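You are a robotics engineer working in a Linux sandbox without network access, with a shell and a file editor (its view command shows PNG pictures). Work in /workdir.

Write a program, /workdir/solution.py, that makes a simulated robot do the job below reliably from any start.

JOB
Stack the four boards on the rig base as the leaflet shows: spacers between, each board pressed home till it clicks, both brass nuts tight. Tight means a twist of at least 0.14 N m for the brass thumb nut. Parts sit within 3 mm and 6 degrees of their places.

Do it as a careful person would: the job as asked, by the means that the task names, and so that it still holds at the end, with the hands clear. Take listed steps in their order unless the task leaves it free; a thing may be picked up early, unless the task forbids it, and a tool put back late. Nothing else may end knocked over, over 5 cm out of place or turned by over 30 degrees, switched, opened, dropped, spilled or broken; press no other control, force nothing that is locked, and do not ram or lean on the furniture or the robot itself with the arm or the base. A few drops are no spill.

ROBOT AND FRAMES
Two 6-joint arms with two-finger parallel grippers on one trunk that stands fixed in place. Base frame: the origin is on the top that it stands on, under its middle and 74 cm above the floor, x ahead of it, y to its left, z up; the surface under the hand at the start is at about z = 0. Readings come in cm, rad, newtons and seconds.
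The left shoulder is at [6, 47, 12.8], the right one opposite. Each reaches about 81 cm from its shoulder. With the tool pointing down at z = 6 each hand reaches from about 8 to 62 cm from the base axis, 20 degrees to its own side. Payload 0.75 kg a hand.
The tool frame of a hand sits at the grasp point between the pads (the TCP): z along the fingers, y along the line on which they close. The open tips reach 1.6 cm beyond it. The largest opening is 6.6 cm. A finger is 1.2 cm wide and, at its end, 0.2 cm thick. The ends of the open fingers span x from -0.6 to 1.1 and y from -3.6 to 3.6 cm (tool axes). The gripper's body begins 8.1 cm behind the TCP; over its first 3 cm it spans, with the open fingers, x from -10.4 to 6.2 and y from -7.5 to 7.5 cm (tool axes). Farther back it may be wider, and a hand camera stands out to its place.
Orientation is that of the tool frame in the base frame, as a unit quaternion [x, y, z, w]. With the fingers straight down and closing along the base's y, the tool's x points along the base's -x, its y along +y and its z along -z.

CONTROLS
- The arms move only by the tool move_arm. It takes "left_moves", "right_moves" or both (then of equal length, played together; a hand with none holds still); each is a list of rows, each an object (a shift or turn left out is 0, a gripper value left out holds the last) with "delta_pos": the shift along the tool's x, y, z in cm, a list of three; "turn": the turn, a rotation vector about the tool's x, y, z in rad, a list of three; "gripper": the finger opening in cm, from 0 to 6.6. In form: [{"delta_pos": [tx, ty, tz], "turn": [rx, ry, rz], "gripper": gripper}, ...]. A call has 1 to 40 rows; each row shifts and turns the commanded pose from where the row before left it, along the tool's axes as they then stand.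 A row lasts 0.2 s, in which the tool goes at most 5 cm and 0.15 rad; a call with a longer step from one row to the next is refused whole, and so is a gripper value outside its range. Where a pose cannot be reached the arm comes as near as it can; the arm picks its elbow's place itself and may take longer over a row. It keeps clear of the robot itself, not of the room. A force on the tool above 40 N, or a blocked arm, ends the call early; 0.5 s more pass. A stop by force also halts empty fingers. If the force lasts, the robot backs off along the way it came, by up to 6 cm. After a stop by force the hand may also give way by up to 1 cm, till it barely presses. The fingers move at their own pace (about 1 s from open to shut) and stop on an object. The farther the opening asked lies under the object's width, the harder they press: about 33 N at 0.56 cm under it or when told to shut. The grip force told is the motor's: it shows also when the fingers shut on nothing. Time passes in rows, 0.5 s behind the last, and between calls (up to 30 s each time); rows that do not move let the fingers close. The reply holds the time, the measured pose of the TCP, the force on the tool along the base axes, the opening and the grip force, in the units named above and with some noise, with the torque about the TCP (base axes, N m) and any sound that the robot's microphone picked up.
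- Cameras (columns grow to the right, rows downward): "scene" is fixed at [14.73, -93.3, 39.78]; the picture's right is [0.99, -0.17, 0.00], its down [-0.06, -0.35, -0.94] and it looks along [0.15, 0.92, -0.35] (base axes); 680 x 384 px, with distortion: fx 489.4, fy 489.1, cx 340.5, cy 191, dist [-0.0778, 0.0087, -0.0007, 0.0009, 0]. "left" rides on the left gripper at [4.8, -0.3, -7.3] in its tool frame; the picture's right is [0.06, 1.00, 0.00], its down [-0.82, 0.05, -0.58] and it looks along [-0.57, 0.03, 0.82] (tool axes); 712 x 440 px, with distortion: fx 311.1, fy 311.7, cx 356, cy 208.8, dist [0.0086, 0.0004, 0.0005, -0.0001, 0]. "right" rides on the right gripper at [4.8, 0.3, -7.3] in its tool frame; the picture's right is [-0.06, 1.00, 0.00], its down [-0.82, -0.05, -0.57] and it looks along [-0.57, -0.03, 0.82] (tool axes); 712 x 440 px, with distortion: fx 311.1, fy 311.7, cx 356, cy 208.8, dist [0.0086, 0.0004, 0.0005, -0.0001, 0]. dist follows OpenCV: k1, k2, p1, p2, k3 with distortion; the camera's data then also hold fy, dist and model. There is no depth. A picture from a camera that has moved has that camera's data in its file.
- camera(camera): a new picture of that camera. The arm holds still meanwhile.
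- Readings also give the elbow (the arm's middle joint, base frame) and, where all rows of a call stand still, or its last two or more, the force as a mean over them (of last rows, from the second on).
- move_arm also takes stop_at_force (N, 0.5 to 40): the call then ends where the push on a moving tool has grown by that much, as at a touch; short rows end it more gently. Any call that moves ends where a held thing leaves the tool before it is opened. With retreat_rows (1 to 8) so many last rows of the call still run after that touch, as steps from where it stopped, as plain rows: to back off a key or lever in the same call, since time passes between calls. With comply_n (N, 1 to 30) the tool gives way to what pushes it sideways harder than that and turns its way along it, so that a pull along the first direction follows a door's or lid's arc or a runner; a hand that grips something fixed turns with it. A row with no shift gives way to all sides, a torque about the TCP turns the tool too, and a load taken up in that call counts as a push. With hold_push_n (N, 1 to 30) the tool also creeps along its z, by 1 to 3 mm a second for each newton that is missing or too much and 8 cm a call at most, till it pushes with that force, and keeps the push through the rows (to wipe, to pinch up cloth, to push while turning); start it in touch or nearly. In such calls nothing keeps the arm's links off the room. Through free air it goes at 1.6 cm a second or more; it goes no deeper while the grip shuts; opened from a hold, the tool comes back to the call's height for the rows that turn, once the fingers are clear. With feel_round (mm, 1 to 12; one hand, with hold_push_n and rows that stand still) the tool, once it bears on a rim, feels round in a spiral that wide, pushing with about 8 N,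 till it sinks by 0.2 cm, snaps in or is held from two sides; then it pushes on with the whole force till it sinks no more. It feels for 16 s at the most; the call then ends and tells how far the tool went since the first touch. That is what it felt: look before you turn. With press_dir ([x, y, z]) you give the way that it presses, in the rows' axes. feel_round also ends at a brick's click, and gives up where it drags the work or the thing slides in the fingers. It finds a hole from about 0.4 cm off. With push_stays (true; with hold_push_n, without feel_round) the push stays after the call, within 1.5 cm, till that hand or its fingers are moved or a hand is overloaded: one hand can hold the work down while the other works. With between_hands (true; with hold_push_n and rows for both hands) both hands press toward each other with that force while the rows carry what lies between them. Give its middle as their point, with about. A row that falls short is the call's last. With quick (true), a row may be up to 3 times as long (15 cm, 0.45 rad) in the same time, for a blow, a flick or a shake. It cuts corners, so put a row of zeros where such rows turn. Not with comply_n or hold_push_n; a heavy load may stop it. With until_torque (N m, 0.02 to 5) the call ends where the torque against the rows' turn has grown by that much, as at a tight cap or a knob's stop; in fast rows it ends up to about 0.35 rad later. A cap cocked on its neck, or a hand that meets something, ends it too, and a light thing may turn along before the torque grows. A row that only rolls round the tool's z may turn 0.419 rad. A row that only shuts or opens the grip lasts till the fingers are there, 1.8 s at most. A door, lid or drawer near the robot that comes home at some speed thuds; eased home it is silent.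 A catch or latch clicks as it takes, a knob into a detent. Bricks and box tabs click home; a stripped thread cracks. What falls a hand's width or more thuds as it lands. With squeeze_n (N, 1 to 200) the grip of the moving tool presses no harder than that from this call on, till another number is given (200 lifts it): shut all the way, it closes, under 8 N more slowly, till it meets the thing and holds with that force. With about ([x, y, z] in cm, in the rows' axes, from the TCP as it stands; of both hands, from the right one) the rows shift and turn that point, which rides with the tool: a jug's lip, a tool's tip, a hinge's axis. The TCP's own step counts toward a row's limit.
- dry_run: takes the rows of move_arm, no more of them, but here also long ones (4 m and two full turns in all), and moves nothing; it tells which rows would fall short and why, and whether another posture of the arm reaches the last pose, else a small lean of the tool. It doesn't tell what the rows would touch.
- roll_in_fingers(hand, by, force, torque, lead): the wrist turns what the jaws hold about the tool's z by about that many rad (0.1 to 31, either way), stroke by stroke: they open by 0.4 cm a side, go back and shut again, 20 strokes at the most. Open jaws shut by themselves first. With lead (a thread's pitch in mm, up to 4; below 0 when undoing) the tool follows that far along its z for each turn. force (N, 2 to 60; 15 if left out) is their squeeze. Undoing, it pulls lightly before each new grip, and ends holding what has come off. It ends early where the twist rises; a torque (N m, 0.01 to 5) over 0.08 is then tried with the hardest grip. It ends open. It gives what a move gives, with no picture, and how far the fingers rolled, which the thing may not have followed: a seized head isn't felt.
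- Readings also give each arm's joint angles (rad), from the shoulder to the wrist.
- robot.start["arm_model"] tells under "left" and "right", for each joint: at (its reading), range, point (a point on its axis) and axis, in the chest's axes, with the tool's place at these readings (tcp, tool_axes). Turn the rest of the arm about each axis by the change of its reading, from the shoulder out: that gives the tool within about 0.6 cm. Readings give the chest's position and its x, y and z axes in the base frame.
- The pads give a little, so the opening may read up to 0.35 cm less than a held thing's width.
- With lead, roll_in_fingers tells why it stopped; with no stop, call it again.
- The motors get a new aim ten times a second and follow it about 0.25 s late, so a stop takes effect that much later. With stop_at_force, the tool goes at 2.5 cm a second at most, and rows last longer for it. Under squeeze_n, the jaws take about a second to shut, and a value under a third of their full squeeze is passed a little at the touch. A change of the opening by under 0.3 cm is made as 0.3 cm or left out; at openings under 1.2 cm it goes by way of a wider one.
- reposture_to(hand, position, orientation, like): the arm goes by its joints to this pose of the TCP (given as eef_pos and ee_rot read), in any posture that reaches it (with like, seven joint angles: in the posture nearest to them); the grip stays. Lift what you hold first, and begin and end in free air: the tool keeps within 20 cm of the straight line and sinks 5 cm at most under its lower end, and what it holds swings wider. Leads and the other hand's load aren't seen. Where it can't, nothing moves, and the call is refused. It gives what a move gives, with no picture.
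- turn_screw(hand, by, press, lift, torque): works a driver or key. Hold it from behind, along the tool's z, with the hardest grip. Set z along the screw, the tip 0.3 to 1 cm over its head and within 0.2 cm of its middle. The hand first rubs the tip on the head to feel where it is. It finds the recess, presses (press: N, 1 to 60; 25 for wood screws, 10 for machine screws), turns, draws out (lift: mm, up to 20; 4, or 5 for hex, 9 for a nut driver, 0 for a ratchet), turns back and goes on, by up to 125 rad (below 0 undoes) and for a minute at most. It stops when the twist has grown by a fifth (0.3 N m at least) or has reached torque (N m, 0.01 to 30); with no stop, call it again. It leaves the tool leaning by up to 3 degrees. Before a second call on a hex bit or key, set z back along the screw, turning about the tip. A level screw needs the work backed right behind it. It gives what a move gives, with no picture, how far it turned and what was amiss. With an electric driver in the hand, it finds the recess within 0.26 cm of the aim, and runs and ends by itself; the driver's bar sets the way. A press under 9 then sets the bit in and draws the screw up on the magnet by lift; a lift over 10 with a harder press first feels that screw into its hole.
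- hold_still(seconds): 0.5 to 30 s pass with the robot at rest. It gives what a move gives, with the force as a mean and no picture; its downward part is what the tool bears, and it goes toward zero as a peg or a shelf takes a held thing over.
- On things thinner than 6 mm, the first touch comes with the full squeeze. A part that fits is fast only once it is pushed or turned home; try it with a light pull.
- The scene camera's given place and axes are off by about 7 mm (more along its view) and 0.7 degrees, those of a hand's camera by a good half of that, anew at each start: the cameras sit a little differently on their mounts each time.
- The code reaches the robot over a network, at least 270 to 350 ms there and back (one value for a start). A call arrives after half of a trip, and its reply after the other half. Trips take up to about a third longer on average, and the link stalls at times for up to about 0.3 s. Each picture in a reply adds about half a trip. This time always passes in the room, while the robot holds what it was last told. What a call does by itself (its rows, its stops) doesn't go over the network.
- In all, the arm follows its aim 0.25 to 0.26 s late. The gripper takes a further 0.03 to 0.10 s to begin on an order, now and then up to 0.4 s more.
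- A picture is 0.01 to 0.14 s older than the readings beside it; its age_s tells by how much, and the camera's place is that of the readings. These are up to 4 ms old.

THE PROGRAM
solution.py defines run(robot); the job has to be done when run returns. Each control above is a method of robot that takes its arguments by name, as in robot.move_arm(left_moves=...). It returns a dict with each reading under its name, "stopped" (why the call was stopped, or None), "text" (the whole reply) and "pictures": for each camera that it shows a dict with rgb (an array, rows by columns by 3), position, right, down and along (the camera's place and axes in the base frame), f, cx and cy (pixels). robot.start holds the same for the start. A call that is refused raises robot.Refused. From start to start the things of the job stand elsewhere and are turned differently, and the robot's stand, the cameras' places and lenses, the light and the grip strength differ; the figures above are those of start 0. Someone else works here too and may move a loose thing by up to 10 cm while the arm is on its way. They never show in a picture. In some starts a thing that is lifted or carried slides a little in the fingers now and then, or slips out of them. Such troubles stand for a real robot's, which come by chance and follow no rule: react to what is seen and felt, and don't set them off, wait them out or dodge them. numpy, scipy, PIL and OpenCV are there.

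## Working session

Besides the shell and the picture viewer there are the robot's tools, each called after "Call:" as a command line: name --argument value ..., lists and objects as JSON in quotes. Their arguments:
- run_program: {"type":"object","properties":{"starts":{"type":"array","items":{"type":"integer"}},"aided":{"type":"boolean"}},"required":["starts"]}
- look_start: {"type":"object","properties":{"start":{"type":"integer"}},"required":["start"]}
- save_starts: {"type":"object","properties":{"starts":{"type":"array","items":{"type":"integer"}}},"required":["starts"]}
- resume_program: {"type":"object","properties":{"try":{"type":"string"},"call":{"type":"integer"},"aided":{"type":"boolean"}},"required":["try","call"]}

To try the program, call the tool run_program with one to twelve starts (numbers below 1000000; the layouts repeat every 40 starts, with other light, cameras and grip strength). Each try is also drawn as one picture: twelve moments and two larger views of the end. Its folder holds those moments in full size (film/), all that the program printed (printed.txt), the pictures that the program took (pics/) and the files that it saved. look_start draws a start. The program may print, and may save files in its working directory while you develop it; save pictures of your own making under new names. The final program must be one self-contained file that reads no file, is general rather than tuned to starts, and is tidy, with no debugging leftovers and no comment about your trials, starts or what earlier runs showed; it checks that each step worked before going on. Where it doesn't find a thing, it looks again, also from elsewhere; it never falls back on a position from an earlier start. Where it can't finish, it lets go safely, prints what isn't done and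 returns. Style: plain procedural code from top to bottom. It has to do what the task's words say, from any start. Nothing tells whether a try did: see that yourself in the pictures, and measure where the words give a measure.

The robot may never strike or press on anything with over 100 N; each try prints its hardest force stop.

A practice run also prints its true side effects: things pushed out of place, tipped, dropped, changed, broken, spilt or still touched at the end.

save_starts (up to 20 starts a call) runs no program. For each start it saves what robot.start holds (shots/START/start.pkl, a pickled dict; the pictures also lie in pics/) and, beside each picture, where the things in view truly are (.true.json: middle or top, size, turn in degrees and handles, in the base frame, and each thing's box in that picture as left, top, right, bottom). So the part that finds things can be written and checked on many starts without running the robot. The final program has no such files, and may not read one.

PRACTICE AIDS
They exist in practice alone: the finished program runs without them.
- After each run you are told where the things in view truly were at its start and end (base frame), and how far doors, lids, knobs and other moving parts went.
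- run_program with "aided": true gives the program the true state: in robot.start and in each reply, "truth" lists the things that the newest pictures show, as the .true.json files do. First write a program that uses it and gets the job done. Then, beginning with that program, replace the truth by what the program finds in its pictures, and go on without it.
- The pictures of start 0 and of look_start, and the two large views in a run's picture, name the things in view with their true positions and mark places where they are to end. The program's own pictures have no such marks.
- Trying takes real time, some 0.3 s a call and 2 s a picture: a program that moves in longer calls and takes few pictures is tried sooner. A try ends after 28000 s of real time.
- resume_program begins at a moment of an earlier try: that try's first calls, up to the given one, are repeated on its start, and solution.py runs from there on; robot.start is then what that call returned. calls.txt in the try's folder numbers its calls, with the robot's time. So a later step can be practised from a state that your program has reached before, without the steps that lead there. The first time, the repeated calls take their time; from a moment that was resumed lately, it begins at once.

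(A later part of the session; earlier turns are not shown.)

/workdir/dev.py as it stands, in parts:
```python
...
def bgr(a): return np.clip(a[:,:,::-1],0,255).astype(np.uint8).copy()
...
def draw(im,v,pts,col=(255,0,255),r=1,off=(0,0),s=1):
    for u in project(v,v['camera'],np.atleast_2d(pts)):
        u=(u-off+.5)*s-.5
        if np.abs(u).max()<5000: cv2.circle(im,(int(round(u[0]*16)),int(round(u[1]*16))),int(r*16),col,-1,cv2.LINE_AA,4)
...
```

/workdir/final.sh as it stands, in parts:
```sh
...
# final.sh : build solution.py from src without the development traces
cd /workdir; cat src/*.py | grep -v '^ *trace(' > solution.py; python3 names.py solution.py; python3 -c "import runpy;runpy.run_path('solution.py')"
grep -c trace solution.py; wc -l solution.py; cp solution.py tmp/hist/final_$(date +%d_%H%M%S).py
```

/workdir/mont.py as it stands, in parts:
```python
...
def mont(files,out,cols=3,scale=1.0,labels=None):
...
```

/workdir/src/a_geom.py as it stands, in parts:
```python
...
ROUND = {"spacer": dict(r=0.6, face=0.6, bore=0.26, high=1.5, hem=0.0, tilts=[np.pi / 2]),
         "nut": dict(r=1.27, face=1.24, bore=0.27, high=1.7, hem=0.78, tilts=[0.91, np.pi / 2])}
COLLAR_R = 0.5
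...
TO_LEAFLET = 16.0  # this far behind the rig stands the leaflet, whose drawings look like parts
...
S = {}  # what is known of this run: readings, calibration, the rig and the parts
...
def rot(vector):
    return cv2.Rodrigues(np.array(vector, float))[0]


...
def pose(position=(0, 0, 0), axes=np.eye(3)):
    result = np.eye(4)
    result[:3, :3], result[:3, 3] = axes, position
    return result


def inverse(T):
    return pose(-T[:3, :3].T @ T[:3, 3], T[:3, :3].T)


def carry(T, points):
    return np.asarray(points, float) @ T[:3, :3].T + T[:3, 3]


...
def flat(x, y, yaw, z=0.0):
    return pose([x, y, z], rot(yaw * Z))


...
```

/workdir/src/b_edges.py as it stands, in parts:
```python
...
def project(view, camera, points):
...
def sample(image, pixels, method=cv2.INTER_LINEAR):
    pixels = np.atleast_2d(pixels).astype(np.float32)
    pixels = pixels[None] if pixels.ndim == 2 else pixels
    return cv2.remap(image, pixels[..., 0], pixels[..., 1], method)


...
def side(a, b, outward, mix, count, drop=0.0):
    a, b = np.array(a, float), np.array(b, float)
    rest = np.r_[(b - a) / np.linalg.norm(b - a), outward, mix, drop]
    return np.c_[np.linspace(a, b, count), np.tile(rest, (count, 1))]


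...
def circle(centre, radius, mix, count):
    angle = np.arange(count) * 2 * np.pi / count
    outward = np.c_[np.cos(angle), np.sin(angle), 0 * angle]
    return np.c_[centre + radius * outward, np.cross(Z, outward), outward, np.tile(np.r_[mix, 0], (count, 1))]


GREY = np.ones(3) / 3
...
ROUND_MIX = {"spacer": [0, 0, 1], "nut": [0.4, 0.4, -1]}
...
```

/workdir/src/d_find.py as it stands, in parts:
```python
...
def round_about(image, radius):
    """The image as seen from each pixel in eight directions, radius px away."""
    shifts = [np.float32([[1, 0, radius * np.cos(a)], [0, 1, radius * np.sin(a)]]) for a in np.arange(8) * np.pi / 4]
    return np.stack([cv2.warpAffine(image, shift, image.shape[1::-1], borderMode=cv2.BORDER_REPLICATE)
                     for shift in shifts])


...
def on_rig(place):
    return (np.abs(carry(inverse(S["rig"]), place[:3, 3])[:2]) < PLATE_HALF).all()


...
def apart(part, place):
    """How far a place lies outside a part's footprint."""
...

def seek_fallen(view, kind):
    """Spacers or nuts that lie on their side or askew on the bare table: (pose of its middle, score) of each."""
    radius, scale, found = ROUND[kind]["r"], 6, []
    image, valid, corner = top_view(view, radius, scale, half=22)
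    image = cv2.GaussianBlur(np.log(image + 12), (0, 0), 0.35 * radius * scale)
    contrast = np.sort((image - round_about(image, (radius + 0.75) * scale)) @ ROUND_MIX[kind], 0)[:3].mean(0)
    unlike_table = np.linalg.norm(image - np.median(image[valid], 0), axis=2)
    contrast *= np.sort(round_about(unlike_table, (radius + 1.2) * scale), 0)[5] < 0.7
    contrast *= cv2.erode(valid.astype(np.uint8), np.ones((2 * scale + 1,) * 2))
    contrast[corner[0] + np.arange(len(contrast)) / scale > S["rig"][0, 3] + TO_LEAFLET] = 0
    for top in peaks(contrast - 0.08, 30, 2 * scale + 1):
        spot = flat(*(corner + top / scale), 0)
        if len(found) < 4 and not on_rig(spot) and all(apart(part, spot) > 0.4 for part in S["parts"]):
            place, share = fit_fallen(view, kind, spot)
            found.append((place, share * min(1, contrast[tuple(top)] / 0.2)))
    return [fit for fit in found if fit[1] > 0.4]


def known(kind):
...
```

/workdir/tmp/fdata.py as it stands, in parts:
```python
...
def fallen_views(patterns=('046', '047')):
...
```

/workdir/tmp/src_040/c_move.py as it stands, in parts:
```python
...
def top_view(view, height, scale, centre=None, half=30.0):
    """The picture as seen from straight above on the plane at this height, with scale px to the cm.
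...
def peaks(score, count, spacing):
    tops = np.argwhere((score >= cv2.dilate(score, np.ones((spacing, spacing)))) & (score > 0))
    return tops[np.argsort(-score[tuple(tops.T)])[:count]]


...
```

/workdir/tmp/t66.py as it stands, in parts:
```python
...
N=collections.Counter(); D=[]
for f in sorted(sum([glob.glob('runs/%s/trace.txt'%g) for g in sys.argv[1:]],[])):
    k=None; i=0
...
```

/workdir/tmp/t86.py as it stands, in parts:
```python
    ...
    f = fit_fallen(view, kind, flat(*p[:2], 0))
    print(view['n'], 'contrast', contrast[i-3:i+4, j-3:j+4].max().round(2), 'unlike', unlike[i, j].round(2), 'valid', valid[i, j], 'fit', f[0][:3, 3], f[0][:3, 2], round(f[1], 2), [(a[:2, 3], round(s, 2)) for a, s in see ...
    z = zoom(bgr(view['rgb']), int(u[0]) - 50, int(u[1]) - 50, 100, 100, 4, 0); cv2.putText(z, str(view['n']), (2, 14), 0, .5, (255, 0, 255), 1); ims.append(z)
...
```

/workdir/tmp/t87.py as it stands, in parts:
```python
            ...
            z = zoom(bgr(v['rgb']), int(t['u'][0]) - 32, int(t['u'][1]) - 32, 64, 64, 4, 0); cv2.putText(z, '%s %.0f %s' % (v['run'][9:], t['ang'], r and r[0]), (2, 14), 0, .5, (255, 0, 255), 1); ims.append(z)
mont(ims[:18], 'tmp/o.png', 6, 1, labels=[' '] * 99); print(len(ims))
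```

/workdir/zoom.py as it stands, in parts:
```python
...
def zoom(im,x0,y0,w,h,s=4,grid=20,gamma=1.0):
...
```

```bash
cd /workdir && cat > tmp/newf.py <<'EOF'
def contour(kind, eye):
    """The contour and the bore of a spacer or nut, as a camera at eye sees them."""
    size, mix, edges, steep = ROUND[kind], ROUND_MIX[kind], [], eye[2] / np.linalg.norm(eye)
    for s, z in ((-1, size["hem"]), (1, size["high"])):
        rim, flank = circle(z * Z, size["r"], mix, 28), s * np.cross(Z, eye) / np.hypot(*eye[:2])
        edges.append(rim[(rim[:, 6:8] @ eye[:2] > size["r"]) != (s * (eye[2] - z) > 0)])
        if np.hypot(*eye[:2]) > 0.5 * abs(eye[2]):
            wall = size["r"] * flank
            edges.append(side(wall + (size["hem"] + 0.15) * Z, wall + (size["high"] - 0.15) * Z, flank, mix, 7))
        if s * steep > 0.4:
            edges.append(circle(max(s, 0) * z * Z, size["bore"], -GREY, 12))
        if s > 0 and kind == "nut" and -0.7 < steep <= 0.4:
            edges.append(side(0.4 * flank, -0.4 * flank, -Z, mix, 6))
            edges += [side(COLLAR_R * out + 0.1 * Z, COLLAR_R * out + 0.5 * Z, out, mix, 4) for out in (-flank, flank)]
    return np.vstack(edges)

def fit_fallen(view, kind, spot):
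    size, fits = ROUND[kind], []
    middle, steps = pose((size["high"] + size["hem"]) / 2 * Z), np.arange(-1.4, 1.41, 0.1)
    shifts = np.array(list(product(steps, steps, [0])))
    for tilt, heading in product(size["tilts"] + EXTRA[kind], np.arange(36) * np.pi / 18):
        height = 0.93 * size["r"] * np.sin(tilt) + (size["high"] - size["hem"]) / 2 * abs(np.cos(tilt))
        place = spot @ flat(0, 0, heading, height) @ pose(axes=rot(tilt * Y)) @ inverse(middle)
        eye = carry(inverse(place), view["camera"][:3, 3])
        outline = contour(kind, eye)
        across = np.cross(outline[:, 3:6], eye)
        across *= WIDE / np.linalg.norm(across, axis=1)[:, None]
        inner, outer = (sample(view["rgb"], project(view, view["camera"], carry(place, outline[:, :3] + step) + shifts[:, None])) for step in (-across, across))
        strength = np.minimum(np.linalg.norm(np.log((inner + 12) / (outer + 12)), axis=2) / CAP, 1).mean(1)
        fits.append((pose(shifts[strength.argmax()]) @ place @ middle, strength.max()))
    return max(fits, key=lambda fit: fit[1])

def candidates(view, kind):
    radius, scale = ROUND[kind]["r"], 8
    image, valid, corner = top_view(view, radius, scale, half=22)
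    dx, dy = np.gradient(cv2.GaussianBlur(np.log(image + 12), (0, 0), 1.0), axis=(0, 1))
    xx, xy, yy = (cv2.GaussianBlur(m.sum(2), (0, 0), 0.7 * radius * scale) for m in (dx * dx, dx * dy, dy * dy))
    busy = np.sqrt(np.maximum((xx + yy) / 2 - np.hypot((xx - yy) / 2, xy), 0))
    busy -= 2 * np.sort(round_about(busy, (2 * radius + 0.6) * scale), 0)[3]
    busy *= cv2.erode(valid.astype(np.uint8), np.ones((2 * scale + 1,) * 2))
    spots = [flat(*(corner + top / scale), 0) for top in peaks(busy - 0.015, 40, 2 * scale + 1)]
    return [spot for spot in spots if not on_rig(spot) and spot[0, 3] < S["rig"][0, 3] + TO_LEAFLET and all(apart(part, spot) > 0.6 for part in S["parts"])][:6]
EXTRA = {'nut': [np.pi], 'spacer': []}
EOF
cat > tmp/t89.py <<'EOF'
from fdata import *
exec(open('/workdir/tmp/newf.py').read(), dev.__dict__); dev.WIDE, dev.CAP = float(sys.argv[1]), float(sys.argv[2])
rows, ims, fims = [], [], []
for v, things in fallen_views():
    fall = [t for t in things if t['tilt'] > 10 and not (t['kind'] == 'spacer' and t['tilt'] > 170)]
    for kind in sys.argv[3:]:
        got = []
        for spot in dev.candidates(v, kind):
            place, sc = dev.fit_fallen(v, kind, spot); tilt = np.degrees(np.arccos(place[2, 2]))
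            near = [t for t in fall if np.hypot(*(place[:2, 3] - t['p'][:2])) < 1.3]
            t = next((t for t in near if t['kind'] == kind), None); got.append(id(t))
            rows.append([kind == 'nut', 2 if t else 1 if near else 0, sc, t['tilt'] if t else 0, tilt, np.hypot(*(place[:2, 3] - t['p'][:2])) if t else 0, int(v['run'][9:]), v['n']])
            u = project(v, v['camera'], place[:3, 3]); off = (int(u[0]) - 32, int(u[1]) - 32); z = zoom(bgr(v['rgb']), *off, 64, 64, 3, 0)
            P = place @ pose(-(ROUND[kind]['high'] + ROUND[kind]['hem']) / 2 * Z)
            draw(z, v, carry(P, dev.contour(kind, carry(inverse(P), v['camera'][:3, 3]))[:, :3]), off=off, s=3)
            cv2.putText(z, '%.2f %.0f/%s' % (sc, tilt, t and t['tilt']), (2, 14), 0, .5, (255, 0, 255), 1); (ims if t else fims).append((sc - (t is not None and abs(tilt - t['tilt']) > 9), z))
        rows += [[kind == 'nut', 3, 0, t['tilt'], 0, 0, int(v['run'][9:]), v['n']] for t in fall if t['ok'] and t['kind'] == kind and id(t) not in got]
R = np.array(rows, float)
for k in np.unique(R[:, 0]):
    r = R[R[:, 0] == k]; T = r[r[:, 1] == 2]
    print('nut' if k else 'spacer', 'true', len(T), 'missed', (r[:, 1] == 3).sum(), 'wrong tilt', (abs(T[:, 3] - T[:, 4]) > 9).sum(), 'score', np.percentile(T[:, 2], [0, 5, 25, 50]), 'false', (r[:, 1] == 0).sum(), np.percentile(r[r[:, 1] == 0, 2], [50, 90, 97, 100]), 'other kind', np.percentile(r[r[:, 1] == 1, 2], [50, 90, 100]))
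ims.sort(key=lambda a: a[0]); fims.sort(key=lambda a: -a[0])
mont([z for _, z in ims[:16] + fims[:16]], 'tmp/o.png', 8, 1, labels=[' '] * 99)
EOF
export OMP_NUM_THREADS=1 OPENBLAS_NUM_THREADS=1; time python3 tmp/t89.py 0.09 0.4 nut
```

```text
nut true 101 missed 3 wrong tilt 5 score [0.54 0.73 0.87 0.95] false 312 [0.62 0.77 0.83 0.94] other kind [0.52 0.62 0.7 ]
real	4m12.406s
user	4m11.747s
sys	0m0.699s
```

View /workdir/tmp/o.png

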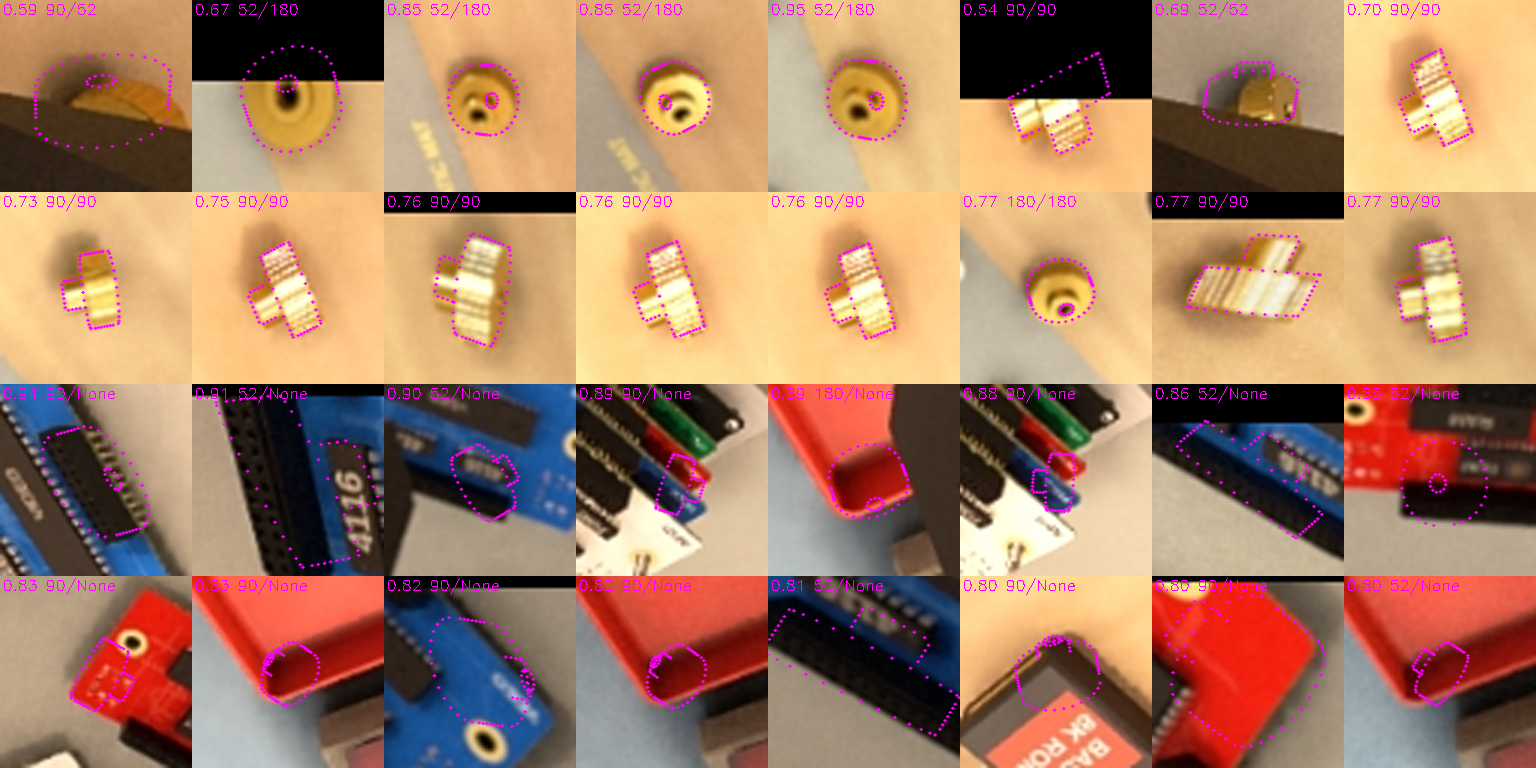

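```bash
cd /workdir && python3 - <<'EOF'
import glob, re
def where(a): return [f for f in glob.glob('src/*.py') if a in open(f).read()][0]
def rep(a, b):
    f = where(a); s = open(f).read(); assert s.count(a) == 1, (f, a); open(f, 'w').write(s.replace(a, b))
def func(name, text):
    f = where(f'def {name}('); s = open(f).read()
    m = re.search(rf'^def {name}\(.*?(?=^\S)', s, re.S | re.M)
    open(f, 'w').write(s[:m.start()] + text.strip('\n') + '\n\n\n' + s[m.end():])
rep('tilts=[0.91, np.pi / 2])}', 'tilts=[0.91, np.pi / 2, np.pi])}')
func('contour', '''
def contour(kind, eye):
    """The contour and the bore of a spacer or nut, as a camera at eye sees them."""
    size, mix, edges, steep = ROUND[kind], ROUND_MIX[kind], [], eye[2] / np.linalg.norm(eye)
    for s, z in ((-1, size["hem"]), (1, size["high"])):
        rim, flank = circle(z * Z, size["r"], mix, 28), s * np.cross(Z, eye) / np.hypot(*eye[:2])
        edges.append(rim[(rim[:, 6:8] @ eye[:2] > size["r"]) != (s * (eye[2] - z) > 0)])
        if np.hypot(*eye[:2]) > 0.5 * abs(eye[2]):
            wall = size["r"] * flank
            edges.append(side(wall + (size["hem"] + 0.15) * Z, wall + (size["high"] - 0.15) * Z, flank, mix, 7))
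        if s * steep > 0.4:
            edges.append(circle(max(s, 0) * z * Z, size["bore"], -GREY, 12))
        elif s > 0 and kind == "nut" and steep > -0.7:
            edges.append(side(0.4 * flank, -0.4 * flank, -Z, mix, 6))
            edges += [side(COLLAR_R * out + 0.1 * Z, COLLAR_R * out + 0.5 * Z, out, mix, 4) for out in (-flank, flank)]
    return np.vstack(edges)
''')
func('fit_fallen', '''
def fit_resting(view, kind, spot, tilts):
    """Of all the ways in which a spacer or nut can rest near this spot at one of these tilts, the one whose contour
    lies best on the picture's edges, whatever their colour. Gives the pose of its middle, and a score up to 1."""
    size, steps, fits = ROUND[kind], np.arange(-1.4, 1.41, 0.1), []
    middle, shifts = pose((size["high"] + size["hem"]) / 2 * Z), np.array(list(product(steps, steps, [0])))
    for tilt in tilts:
        height = 0.93 * size["r"] * np.sin(tilt) + (size["high"] - size["hem"]) / 2 * abs(np.cos(tilt))
        for heading in np.arange(36 if 0 < tilt < np.pi else 1) * np.pi / 18:
            place = spot @ flat(0, 0, heading, height if tilt else middle[2, 3]) @ pose(axes=rot(tilt * Y)) @ inverse(middle)
            eye = carry(inverse(place), view["camera"][:3, 3])
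            outline = contour(kind, eye)
            outward = np.cross(outline[:, 3:6], eye)
            outward *= (0.09 * np.sign((outward * outline[:, 6:9]).sum(1)) / np.linalg.norm(outward, axis=1))[:, None]
            inner, outer = (np.log(12 + sample(view["rgb"], project(view, view["camera"], points + shifts[:, None])))
                            for points in (carry(place, outline[:, :3] + step) for step in (-outward, outward)))
            is_bore = outline[:, 9] < 0
            edge = np.where(is_bore, (outer - inner) @ GREY / 0.7, np.linalg.norm(outer - inner, axis=2) / 0.4)
            score = np.clip(edge, 0, 1).mean(1)
            fits.append((pose(shifts[score.argmax()]) @ place @ middle, score.max()))
    return max(fits, key=lambda fit: fit[1])
''')
func('seek_fallen', '''
def seek_fallen(view, kind):
    """Spacers or nuts that have fallen over, where edges crowd on the bare table: (pose of its middle, score) of each."""
    radius, scale = ROUND[kind]["r"], 8
    image, valid, corner = top_view(view, radius, scale, half=22)
    image = cv2.GaussianBlur(np.log(image + 12), (0, 0), 1.0)
    dx, dy = np.gradient(image, axis=(0, 1))
    xx, xy, yy = (cv2.GaussianBlur(m.sum(2), (0, 0), 0.7 * radius * scale) for m in (dx * dx, dx * dy, dy * dy))
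    crowded = np.sqrt(np.maximum((xx + yy) / 2 - np.hypot((xx - yy) / 2, xy), 0))  # a straight edge counts for nothing
    crowded -= 2 * np.sort(round_about(crowded, (2 * radius + 0.6) * scale), 0)[3]
    unlike_table = np.linalg.norm(image - np.median(image[valid], 0), axis=2)
    crowded *= np.sort(round_about(unlike_table, (radius + 1.2) * scale), 0)[5] < 0.7
    crowded *= cv2.erode(valid.astype(np.uint8), np.ones((2 * scale + 1,) * 2))
    spots = [flat(*(corner + top / scale), 0) for top in peaks(crowded - 0.015, 40, 2 * scale + 1)]
    spots = [spot for spot in spots if not on_rig(spot) and spot[0, 3] < S["rig"][0, 3] + TO_LEAFLET and
             all(apart(part, spot) > 0.6 for part in S["parts"])]
    return [fit_resting(view, kind, spot, ROUND[kind]["tilts"]) for spot in spots[:6]]
''')
EOF
python3 - <<'EOF'
s = open('/workdir/tmp/t89.py').read()
s = s.replace("exec(open('/workdir/tmp/newf.py').read(), dev.__dict__); dev.WIDE, dev.CAP = float(sys.argv[1]), float(sys.argv[2])\n", "")
s = s.replace("sys.argv[3:]", "sys.argv[1:]").replace("for spot in dev.candidates(v, kind):\n            place, sc = dev.fit_fallen(v, kind, spot); tilt", "for place, sc in seek_fallen(v, kind):\n            tilt")
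s = s.replace("'tmp/o.png'", "'tmp/o_%s.png' % sys.argv[1]").replace("ims[:16] + fims[:16]", "ims[:8] + fims[:8]")
open('/workdir/tmp/t89.py', 'w').write(s)
EOF
export OMP_NUM_THREADS=1 OPENBLAS_NUM_THREADS=1; (python3 tmp/t89.py nut & python3 tmp/t89.py spacer; wait); python3 -c "
import cv2, numpy as np
cv2.imwrite('tmp/o.png', np.vstack([cv2.imread('tmp/o_%s.png' % k) for k in ('nut', 'spacer')]))"
```

```text
spacer true 108 missed 5 wrong tilt 0 score [0.63 0.69 0.77 0.84] false 228 [0.72 0.88 0.92 0.95] other kind [0.79 0.86 0.93]
nut true 103 missed 3 wrong tilt 9 score [0.54 0.66 0.83 0.94] false 307 [0.53 0.73 0.81 0.9 ] other kind [0.5  0.58 0.66]
```

View /workdir/tmp/o.png

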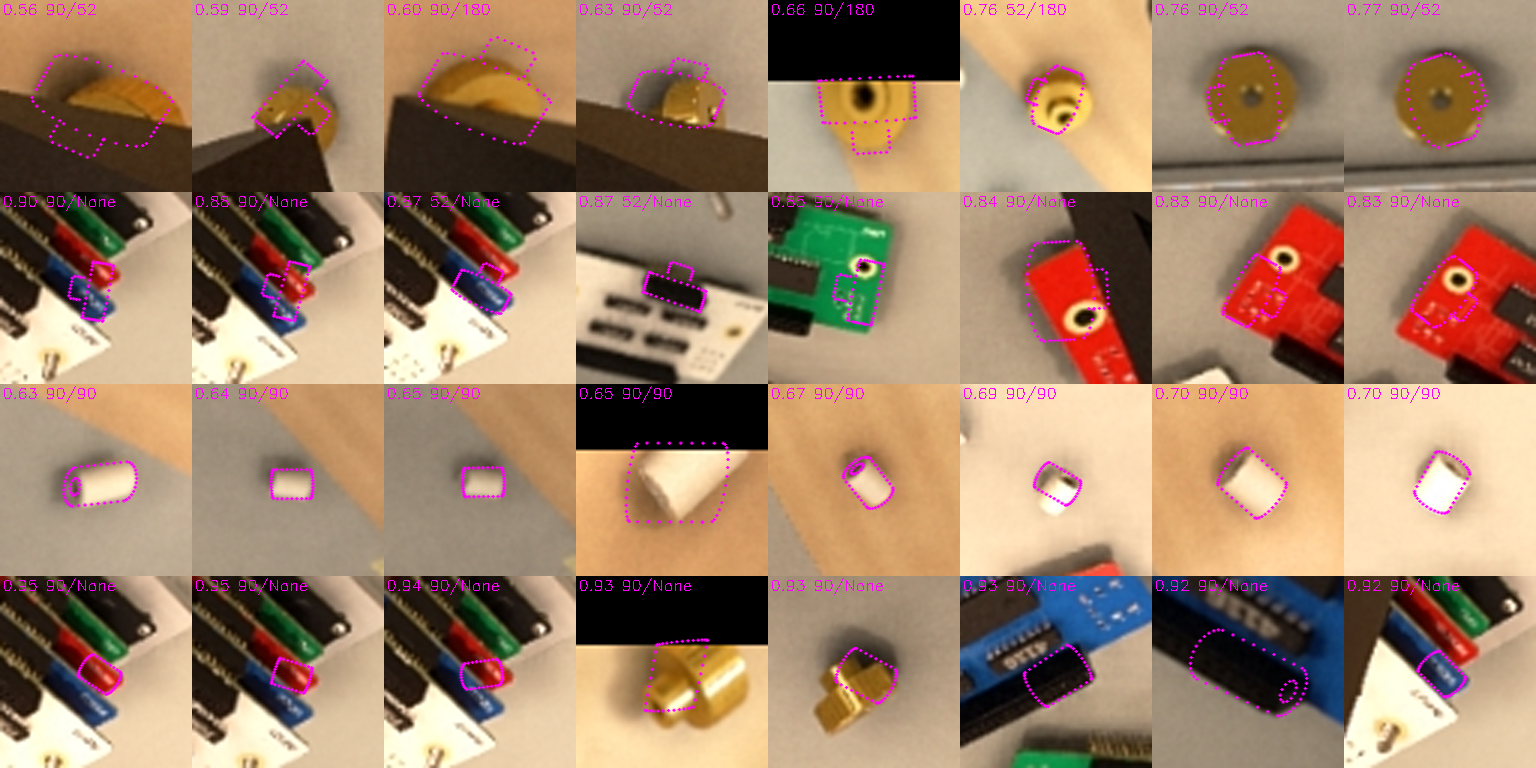

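```bash
cd /workdir; ls; ls tmp/src_040 src; wc -l tmp/final_040.py solution.py; diff -r tmp/src_040 src | head -300
```

```text
an1.py
an2.py
an3.py
ba1.py
ba2.py
ba3.py
ba4.py
ba5.py
base0.py
cal1.py
cal2.py
dev.py
devhook.py
drop.sh
ex1.py
ex2.py
ex3.py
ex4.py
exp
final.sh
fing.py
geo.py
kin.py
lib0.py
mk.sh
mont.py
names.py
pics
plot.py
prof.py
runs
sfm.py
shots
solution.py
src
start0
tab.py
tab2.py
tmp
zoom.py
src:
a_geom.py
b_edges.py
c_move.py
d_find.py
e_job.py
f_run.py

tmp/src_040:
a_geom.py
b_edges.py
c_move.py
d_find.py
e_job.py
f_run.py
  1376 tmp/final_040.py
  1378 solution.py
  2754 total
diff -r tmp/src_040/a_geom.py src/a_geom.py
24,26c24,26
< # Radius, bore, height, the height of the widest part's lower edge, and the tilts at which a fallen one can rest.
< ROUND = {"spacer": dict(r=0.6, bore=0.26, high=1.5, hem=0.0, tilts=[np.pi / 2]),
<          "nut": dict(r=1.27, bore=0.27, high=1.7, hem=0.78, tilts=[0.91, np.pi / 2])}
---
> # Radius in all, of the top face and of the bore; height; where the widest part begins; the tilts of a fallen one.
> ROUND = {"spacer": dict(r=0.6, face=0.6, bore=0.26, high=1.5, hem=0.0, tilts=[np.pi / 2]),
>          "nut": dict(r=1.27, face=1.24, bore=0.27, high=1.7, hem=0.78, tilts=[0.91, np.pi / 2, np.pi])}
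28a29
> TO_LEAFLET = 16.0  # this far behind the rig stands the leaflet, whose drawings look like parts
diff -r tmp/src_040/b_edges.py src/b_edges.py
72c72
<     return np.vstack([circle(top, ROUND[kind]["r"], np.zeros(3), 36), circle(top, ROUND[kind]["bore"], -GREY, 12)])
---
>     return np.vstack([circle(top, ROUND[kind]["face"], np.zeros(3), 36), circle(top, ROUND[kind]["bore"], -GREY, 12)])
77c77
<     size, mix, edges = ROUND[kind], ROUND_MIX[kind], []
---
>     size, mix, edges, steep = ROUND[kind], ROUND_MIX[kind], [], eye[2] / np.linalg.norm(eye)
84,86c84,86
<         if s * eye[2] > 0.4 * np.linalg.norm(eye) and (s > 0 or kind == "spacer"):
<             edges.append(circle(z * Z, size["bore"], -GREY, 12))
<         elif s > 0 and kind == "nut":
---
>         if s * steep > 0.4:
>             edges.append(circle(max(s, 0) * z * Z, size["bore"], -GREY, 12))
>         elif s > 0 and kind == "nut" and steep > -0.7:
diff -r tmp/src_040/d_find.py src/d_find.py
35c35
<         golden, paler = np.median(face[:, 0] - face[:, 2]), np.sort((face - beyond)[:, 2])
---
>         golden, paler = np.median(face[:, 0] - face[:, 2]), np.sort(face - beyond, 0)
37c37
<             rim = 2 * paler[5] * (golden < 0.55)
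---
>             rim = 2 * paler[5, 2] * (golden < 0.55)
39c39
<             rim = np.sort(np.linalg.norm(face - beyond, axis=1))[3] * (golden > 0.6 or paler[3] > 0.15)
---
>             rim = np.sort(np.linalg.norm(face - beyond, axis=1))[3] * (golden > 0.6 or paler[3, 1] > 0.15)
119,128c119,137
< def fit_fallen(view, kind, spot):
<     """The pose of the middle of a spacer or nut that lies at this spot, and the share of its contour that fits."""
<     size, fits = ROUND[kind], []
<     middle = pose((size["high"] + size["hem"]) / 2 * Z)
<     for tilt, heading, shift in product(size["tilts"], np.arange(16) * np.pi / 8, (0, 0.4, 0.8)):
<         height = 0.93 * size["r"] * np.sin(tilt) + (size["high"] - size["hem"]) / 2 * np.cos(tilt)
<         place = spot @ flat(0, 0, heading, height) @ pose(shift * size["r"] * X, rot(tilt * Y)) @ inverse(middle)
<         for _ in range(2):
<             place, share, _, _ = fit_contour(view, kind, place, [0.3, 0.3, 0, 0, 0, 0.2])
<         fits.append((place @ middle, share))
---
> def fit_resting(view, kind, spot, tilts):
>     """Of all the ways in which a spacer or nut can rest near this spot at one of these tilts, the one whose contour
>     lies best on the picture's edges, whatever their colour. Gives the pose of its middle, and a score up to 1."""
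>     size, steps, fits = ROUND[kind], np.arange(-1.4, 1.41, 0.1), []
>     middle, shifts = pose((size["high"] + size["hem"]) / 2 * Z), np.array(list(product(steps, steps, [0])))
>     for tilt in tilts:
>         height = 0.93 * size["r"] * np.sin(tilt) + (size["high"] - size["hem"]) / 2 * abs(np.cos(tilt))
>         for heading in np.arange(36 if 0 < tilt < np.pi else 1) * np.pi / 18:
>             place = spot @ flat(0, 0, heading, height if tilt else middle[2, 3]) @ pose(axes=rot(tilt * Y)) @ inverse(middle)
>             eye = carry(inverse(place), view["camera"][:3, 3])
>             outline = contour(kind, eye)
>             outward = np.cross(outline[:, 3:6], eye)
>             outward *= (0.09 * np.sign((outward * outline[:, 6:9]).sum(1)) / np.linalg.norm(outward, axis=1))[:, None]
>             inner, outer = (np.log(12 + sample(view["rgb"], project(view, view["camera"], points + shifts[:, None])))
>                             for points in (carry(place, outline[:, :3] + step) for step in (-outward, outward)))
>             is_bore = outline[:, 9] < 0
>             edge = np.where(is_bore, (outer - inner) @ GREY / 0.7, np.linalg.norm(outer - inner, axis=2) / 0.4)
>             score = np.clip(edge, 0, 1).mean(1)
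>             fits.append((pose(shifts[score.argmax()]) @ place @ middle, score.max()))
133,134c142,143
<     """Spacers or nuts that lie on their side or askew on the bare table: (pose of its middle, score) of each."""
<     radius, scale, found = ROUND[kind]["r"], 6, []
---
>     """Spacers or nuts that have fallen over, where edges crowd on the bare table: (pose of its middle, score) of each."""
>     radius, scale = ROUND[kind]["r"], 8
136,137c145,149
<     image = cv2.GaussianBlur(np.log(image + 12), (0, 0), 0.35 * radius * scale)
<     contrast = np.sort((image - round_about(image, (radius + 0.75) * scale)) @ ROUND_MIX[kind], 0)[:3].mean(0)
---
>     image = cv2.GaussianBlur(np.log(image + 12), (0, 0), 1.0)
>     dx, dy = np.gradient(image, axis=(0, 1))
>     xx, xy, yy = (cv2.GaussianBlur(m.sum(2), (0, 0), 0.7 * radius * scale) for m in (dx * dx, dx * dy, dy * dy))
>     crowded = np.sqrt(np.maximum((xx + yy) / 2 - np.hypot((xx - yy) / 2, xy), 0))  # a straight edge counts for nothing
>     crowded -= 2 * np.sort(round_about(crowded, (2 * radius + 0.6) * scale), 0)[3]
139,146c151,156
<     contrast *= np.sort(round_about(unlike_table, (radius + 1.2) * scale), 0)[5] < 0.7
<     contrast *= cv2.erode(valid.astype(np.uint8), np.ones((2 * scale + 1,) * 2))
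<     for top in peaks(contrast - 0.08, 30, 2 * scale + 1):
<         spot = flat(*(corner + top / scale), 0)
<         if len(found) < 4 and not on_rig(spot) and all(apart(part, spot) > 0.4 for part in S["parts"]):
<             place, share = fit_fallen(view, kind, spot)
<             found.append((place, share * min(1, contrast[tuple(top)] / 0.2)))
<     return [fit for fit in found if fit[1] > 0.4]
---
>     crowded *= np.sort(round_about(unlike_table, (radius + 1.2) * scale), 0)[5] < 0.7
>     crowded *= cv2.erode(valid.astype(np.uint8), np.ones((2 * scale + 1,) * 2))
>     spots = [flat(*(corner + top / scale), 0) for top in peaks(crowded - 0.015, 40, 2 * scale + 1)]
>     spots = [spot for spot in spots if not on_rig(spot) and spot[0, 3] < S["rig"][0, 3] + TO_LEAFLET and
>              all(apart(part, spot) > 0.6 for part in S["parts"])]
>     return [fit_resting(view, kind, spot, ROUND[kind]["tilts"]) for spot in spots[:6]]
```

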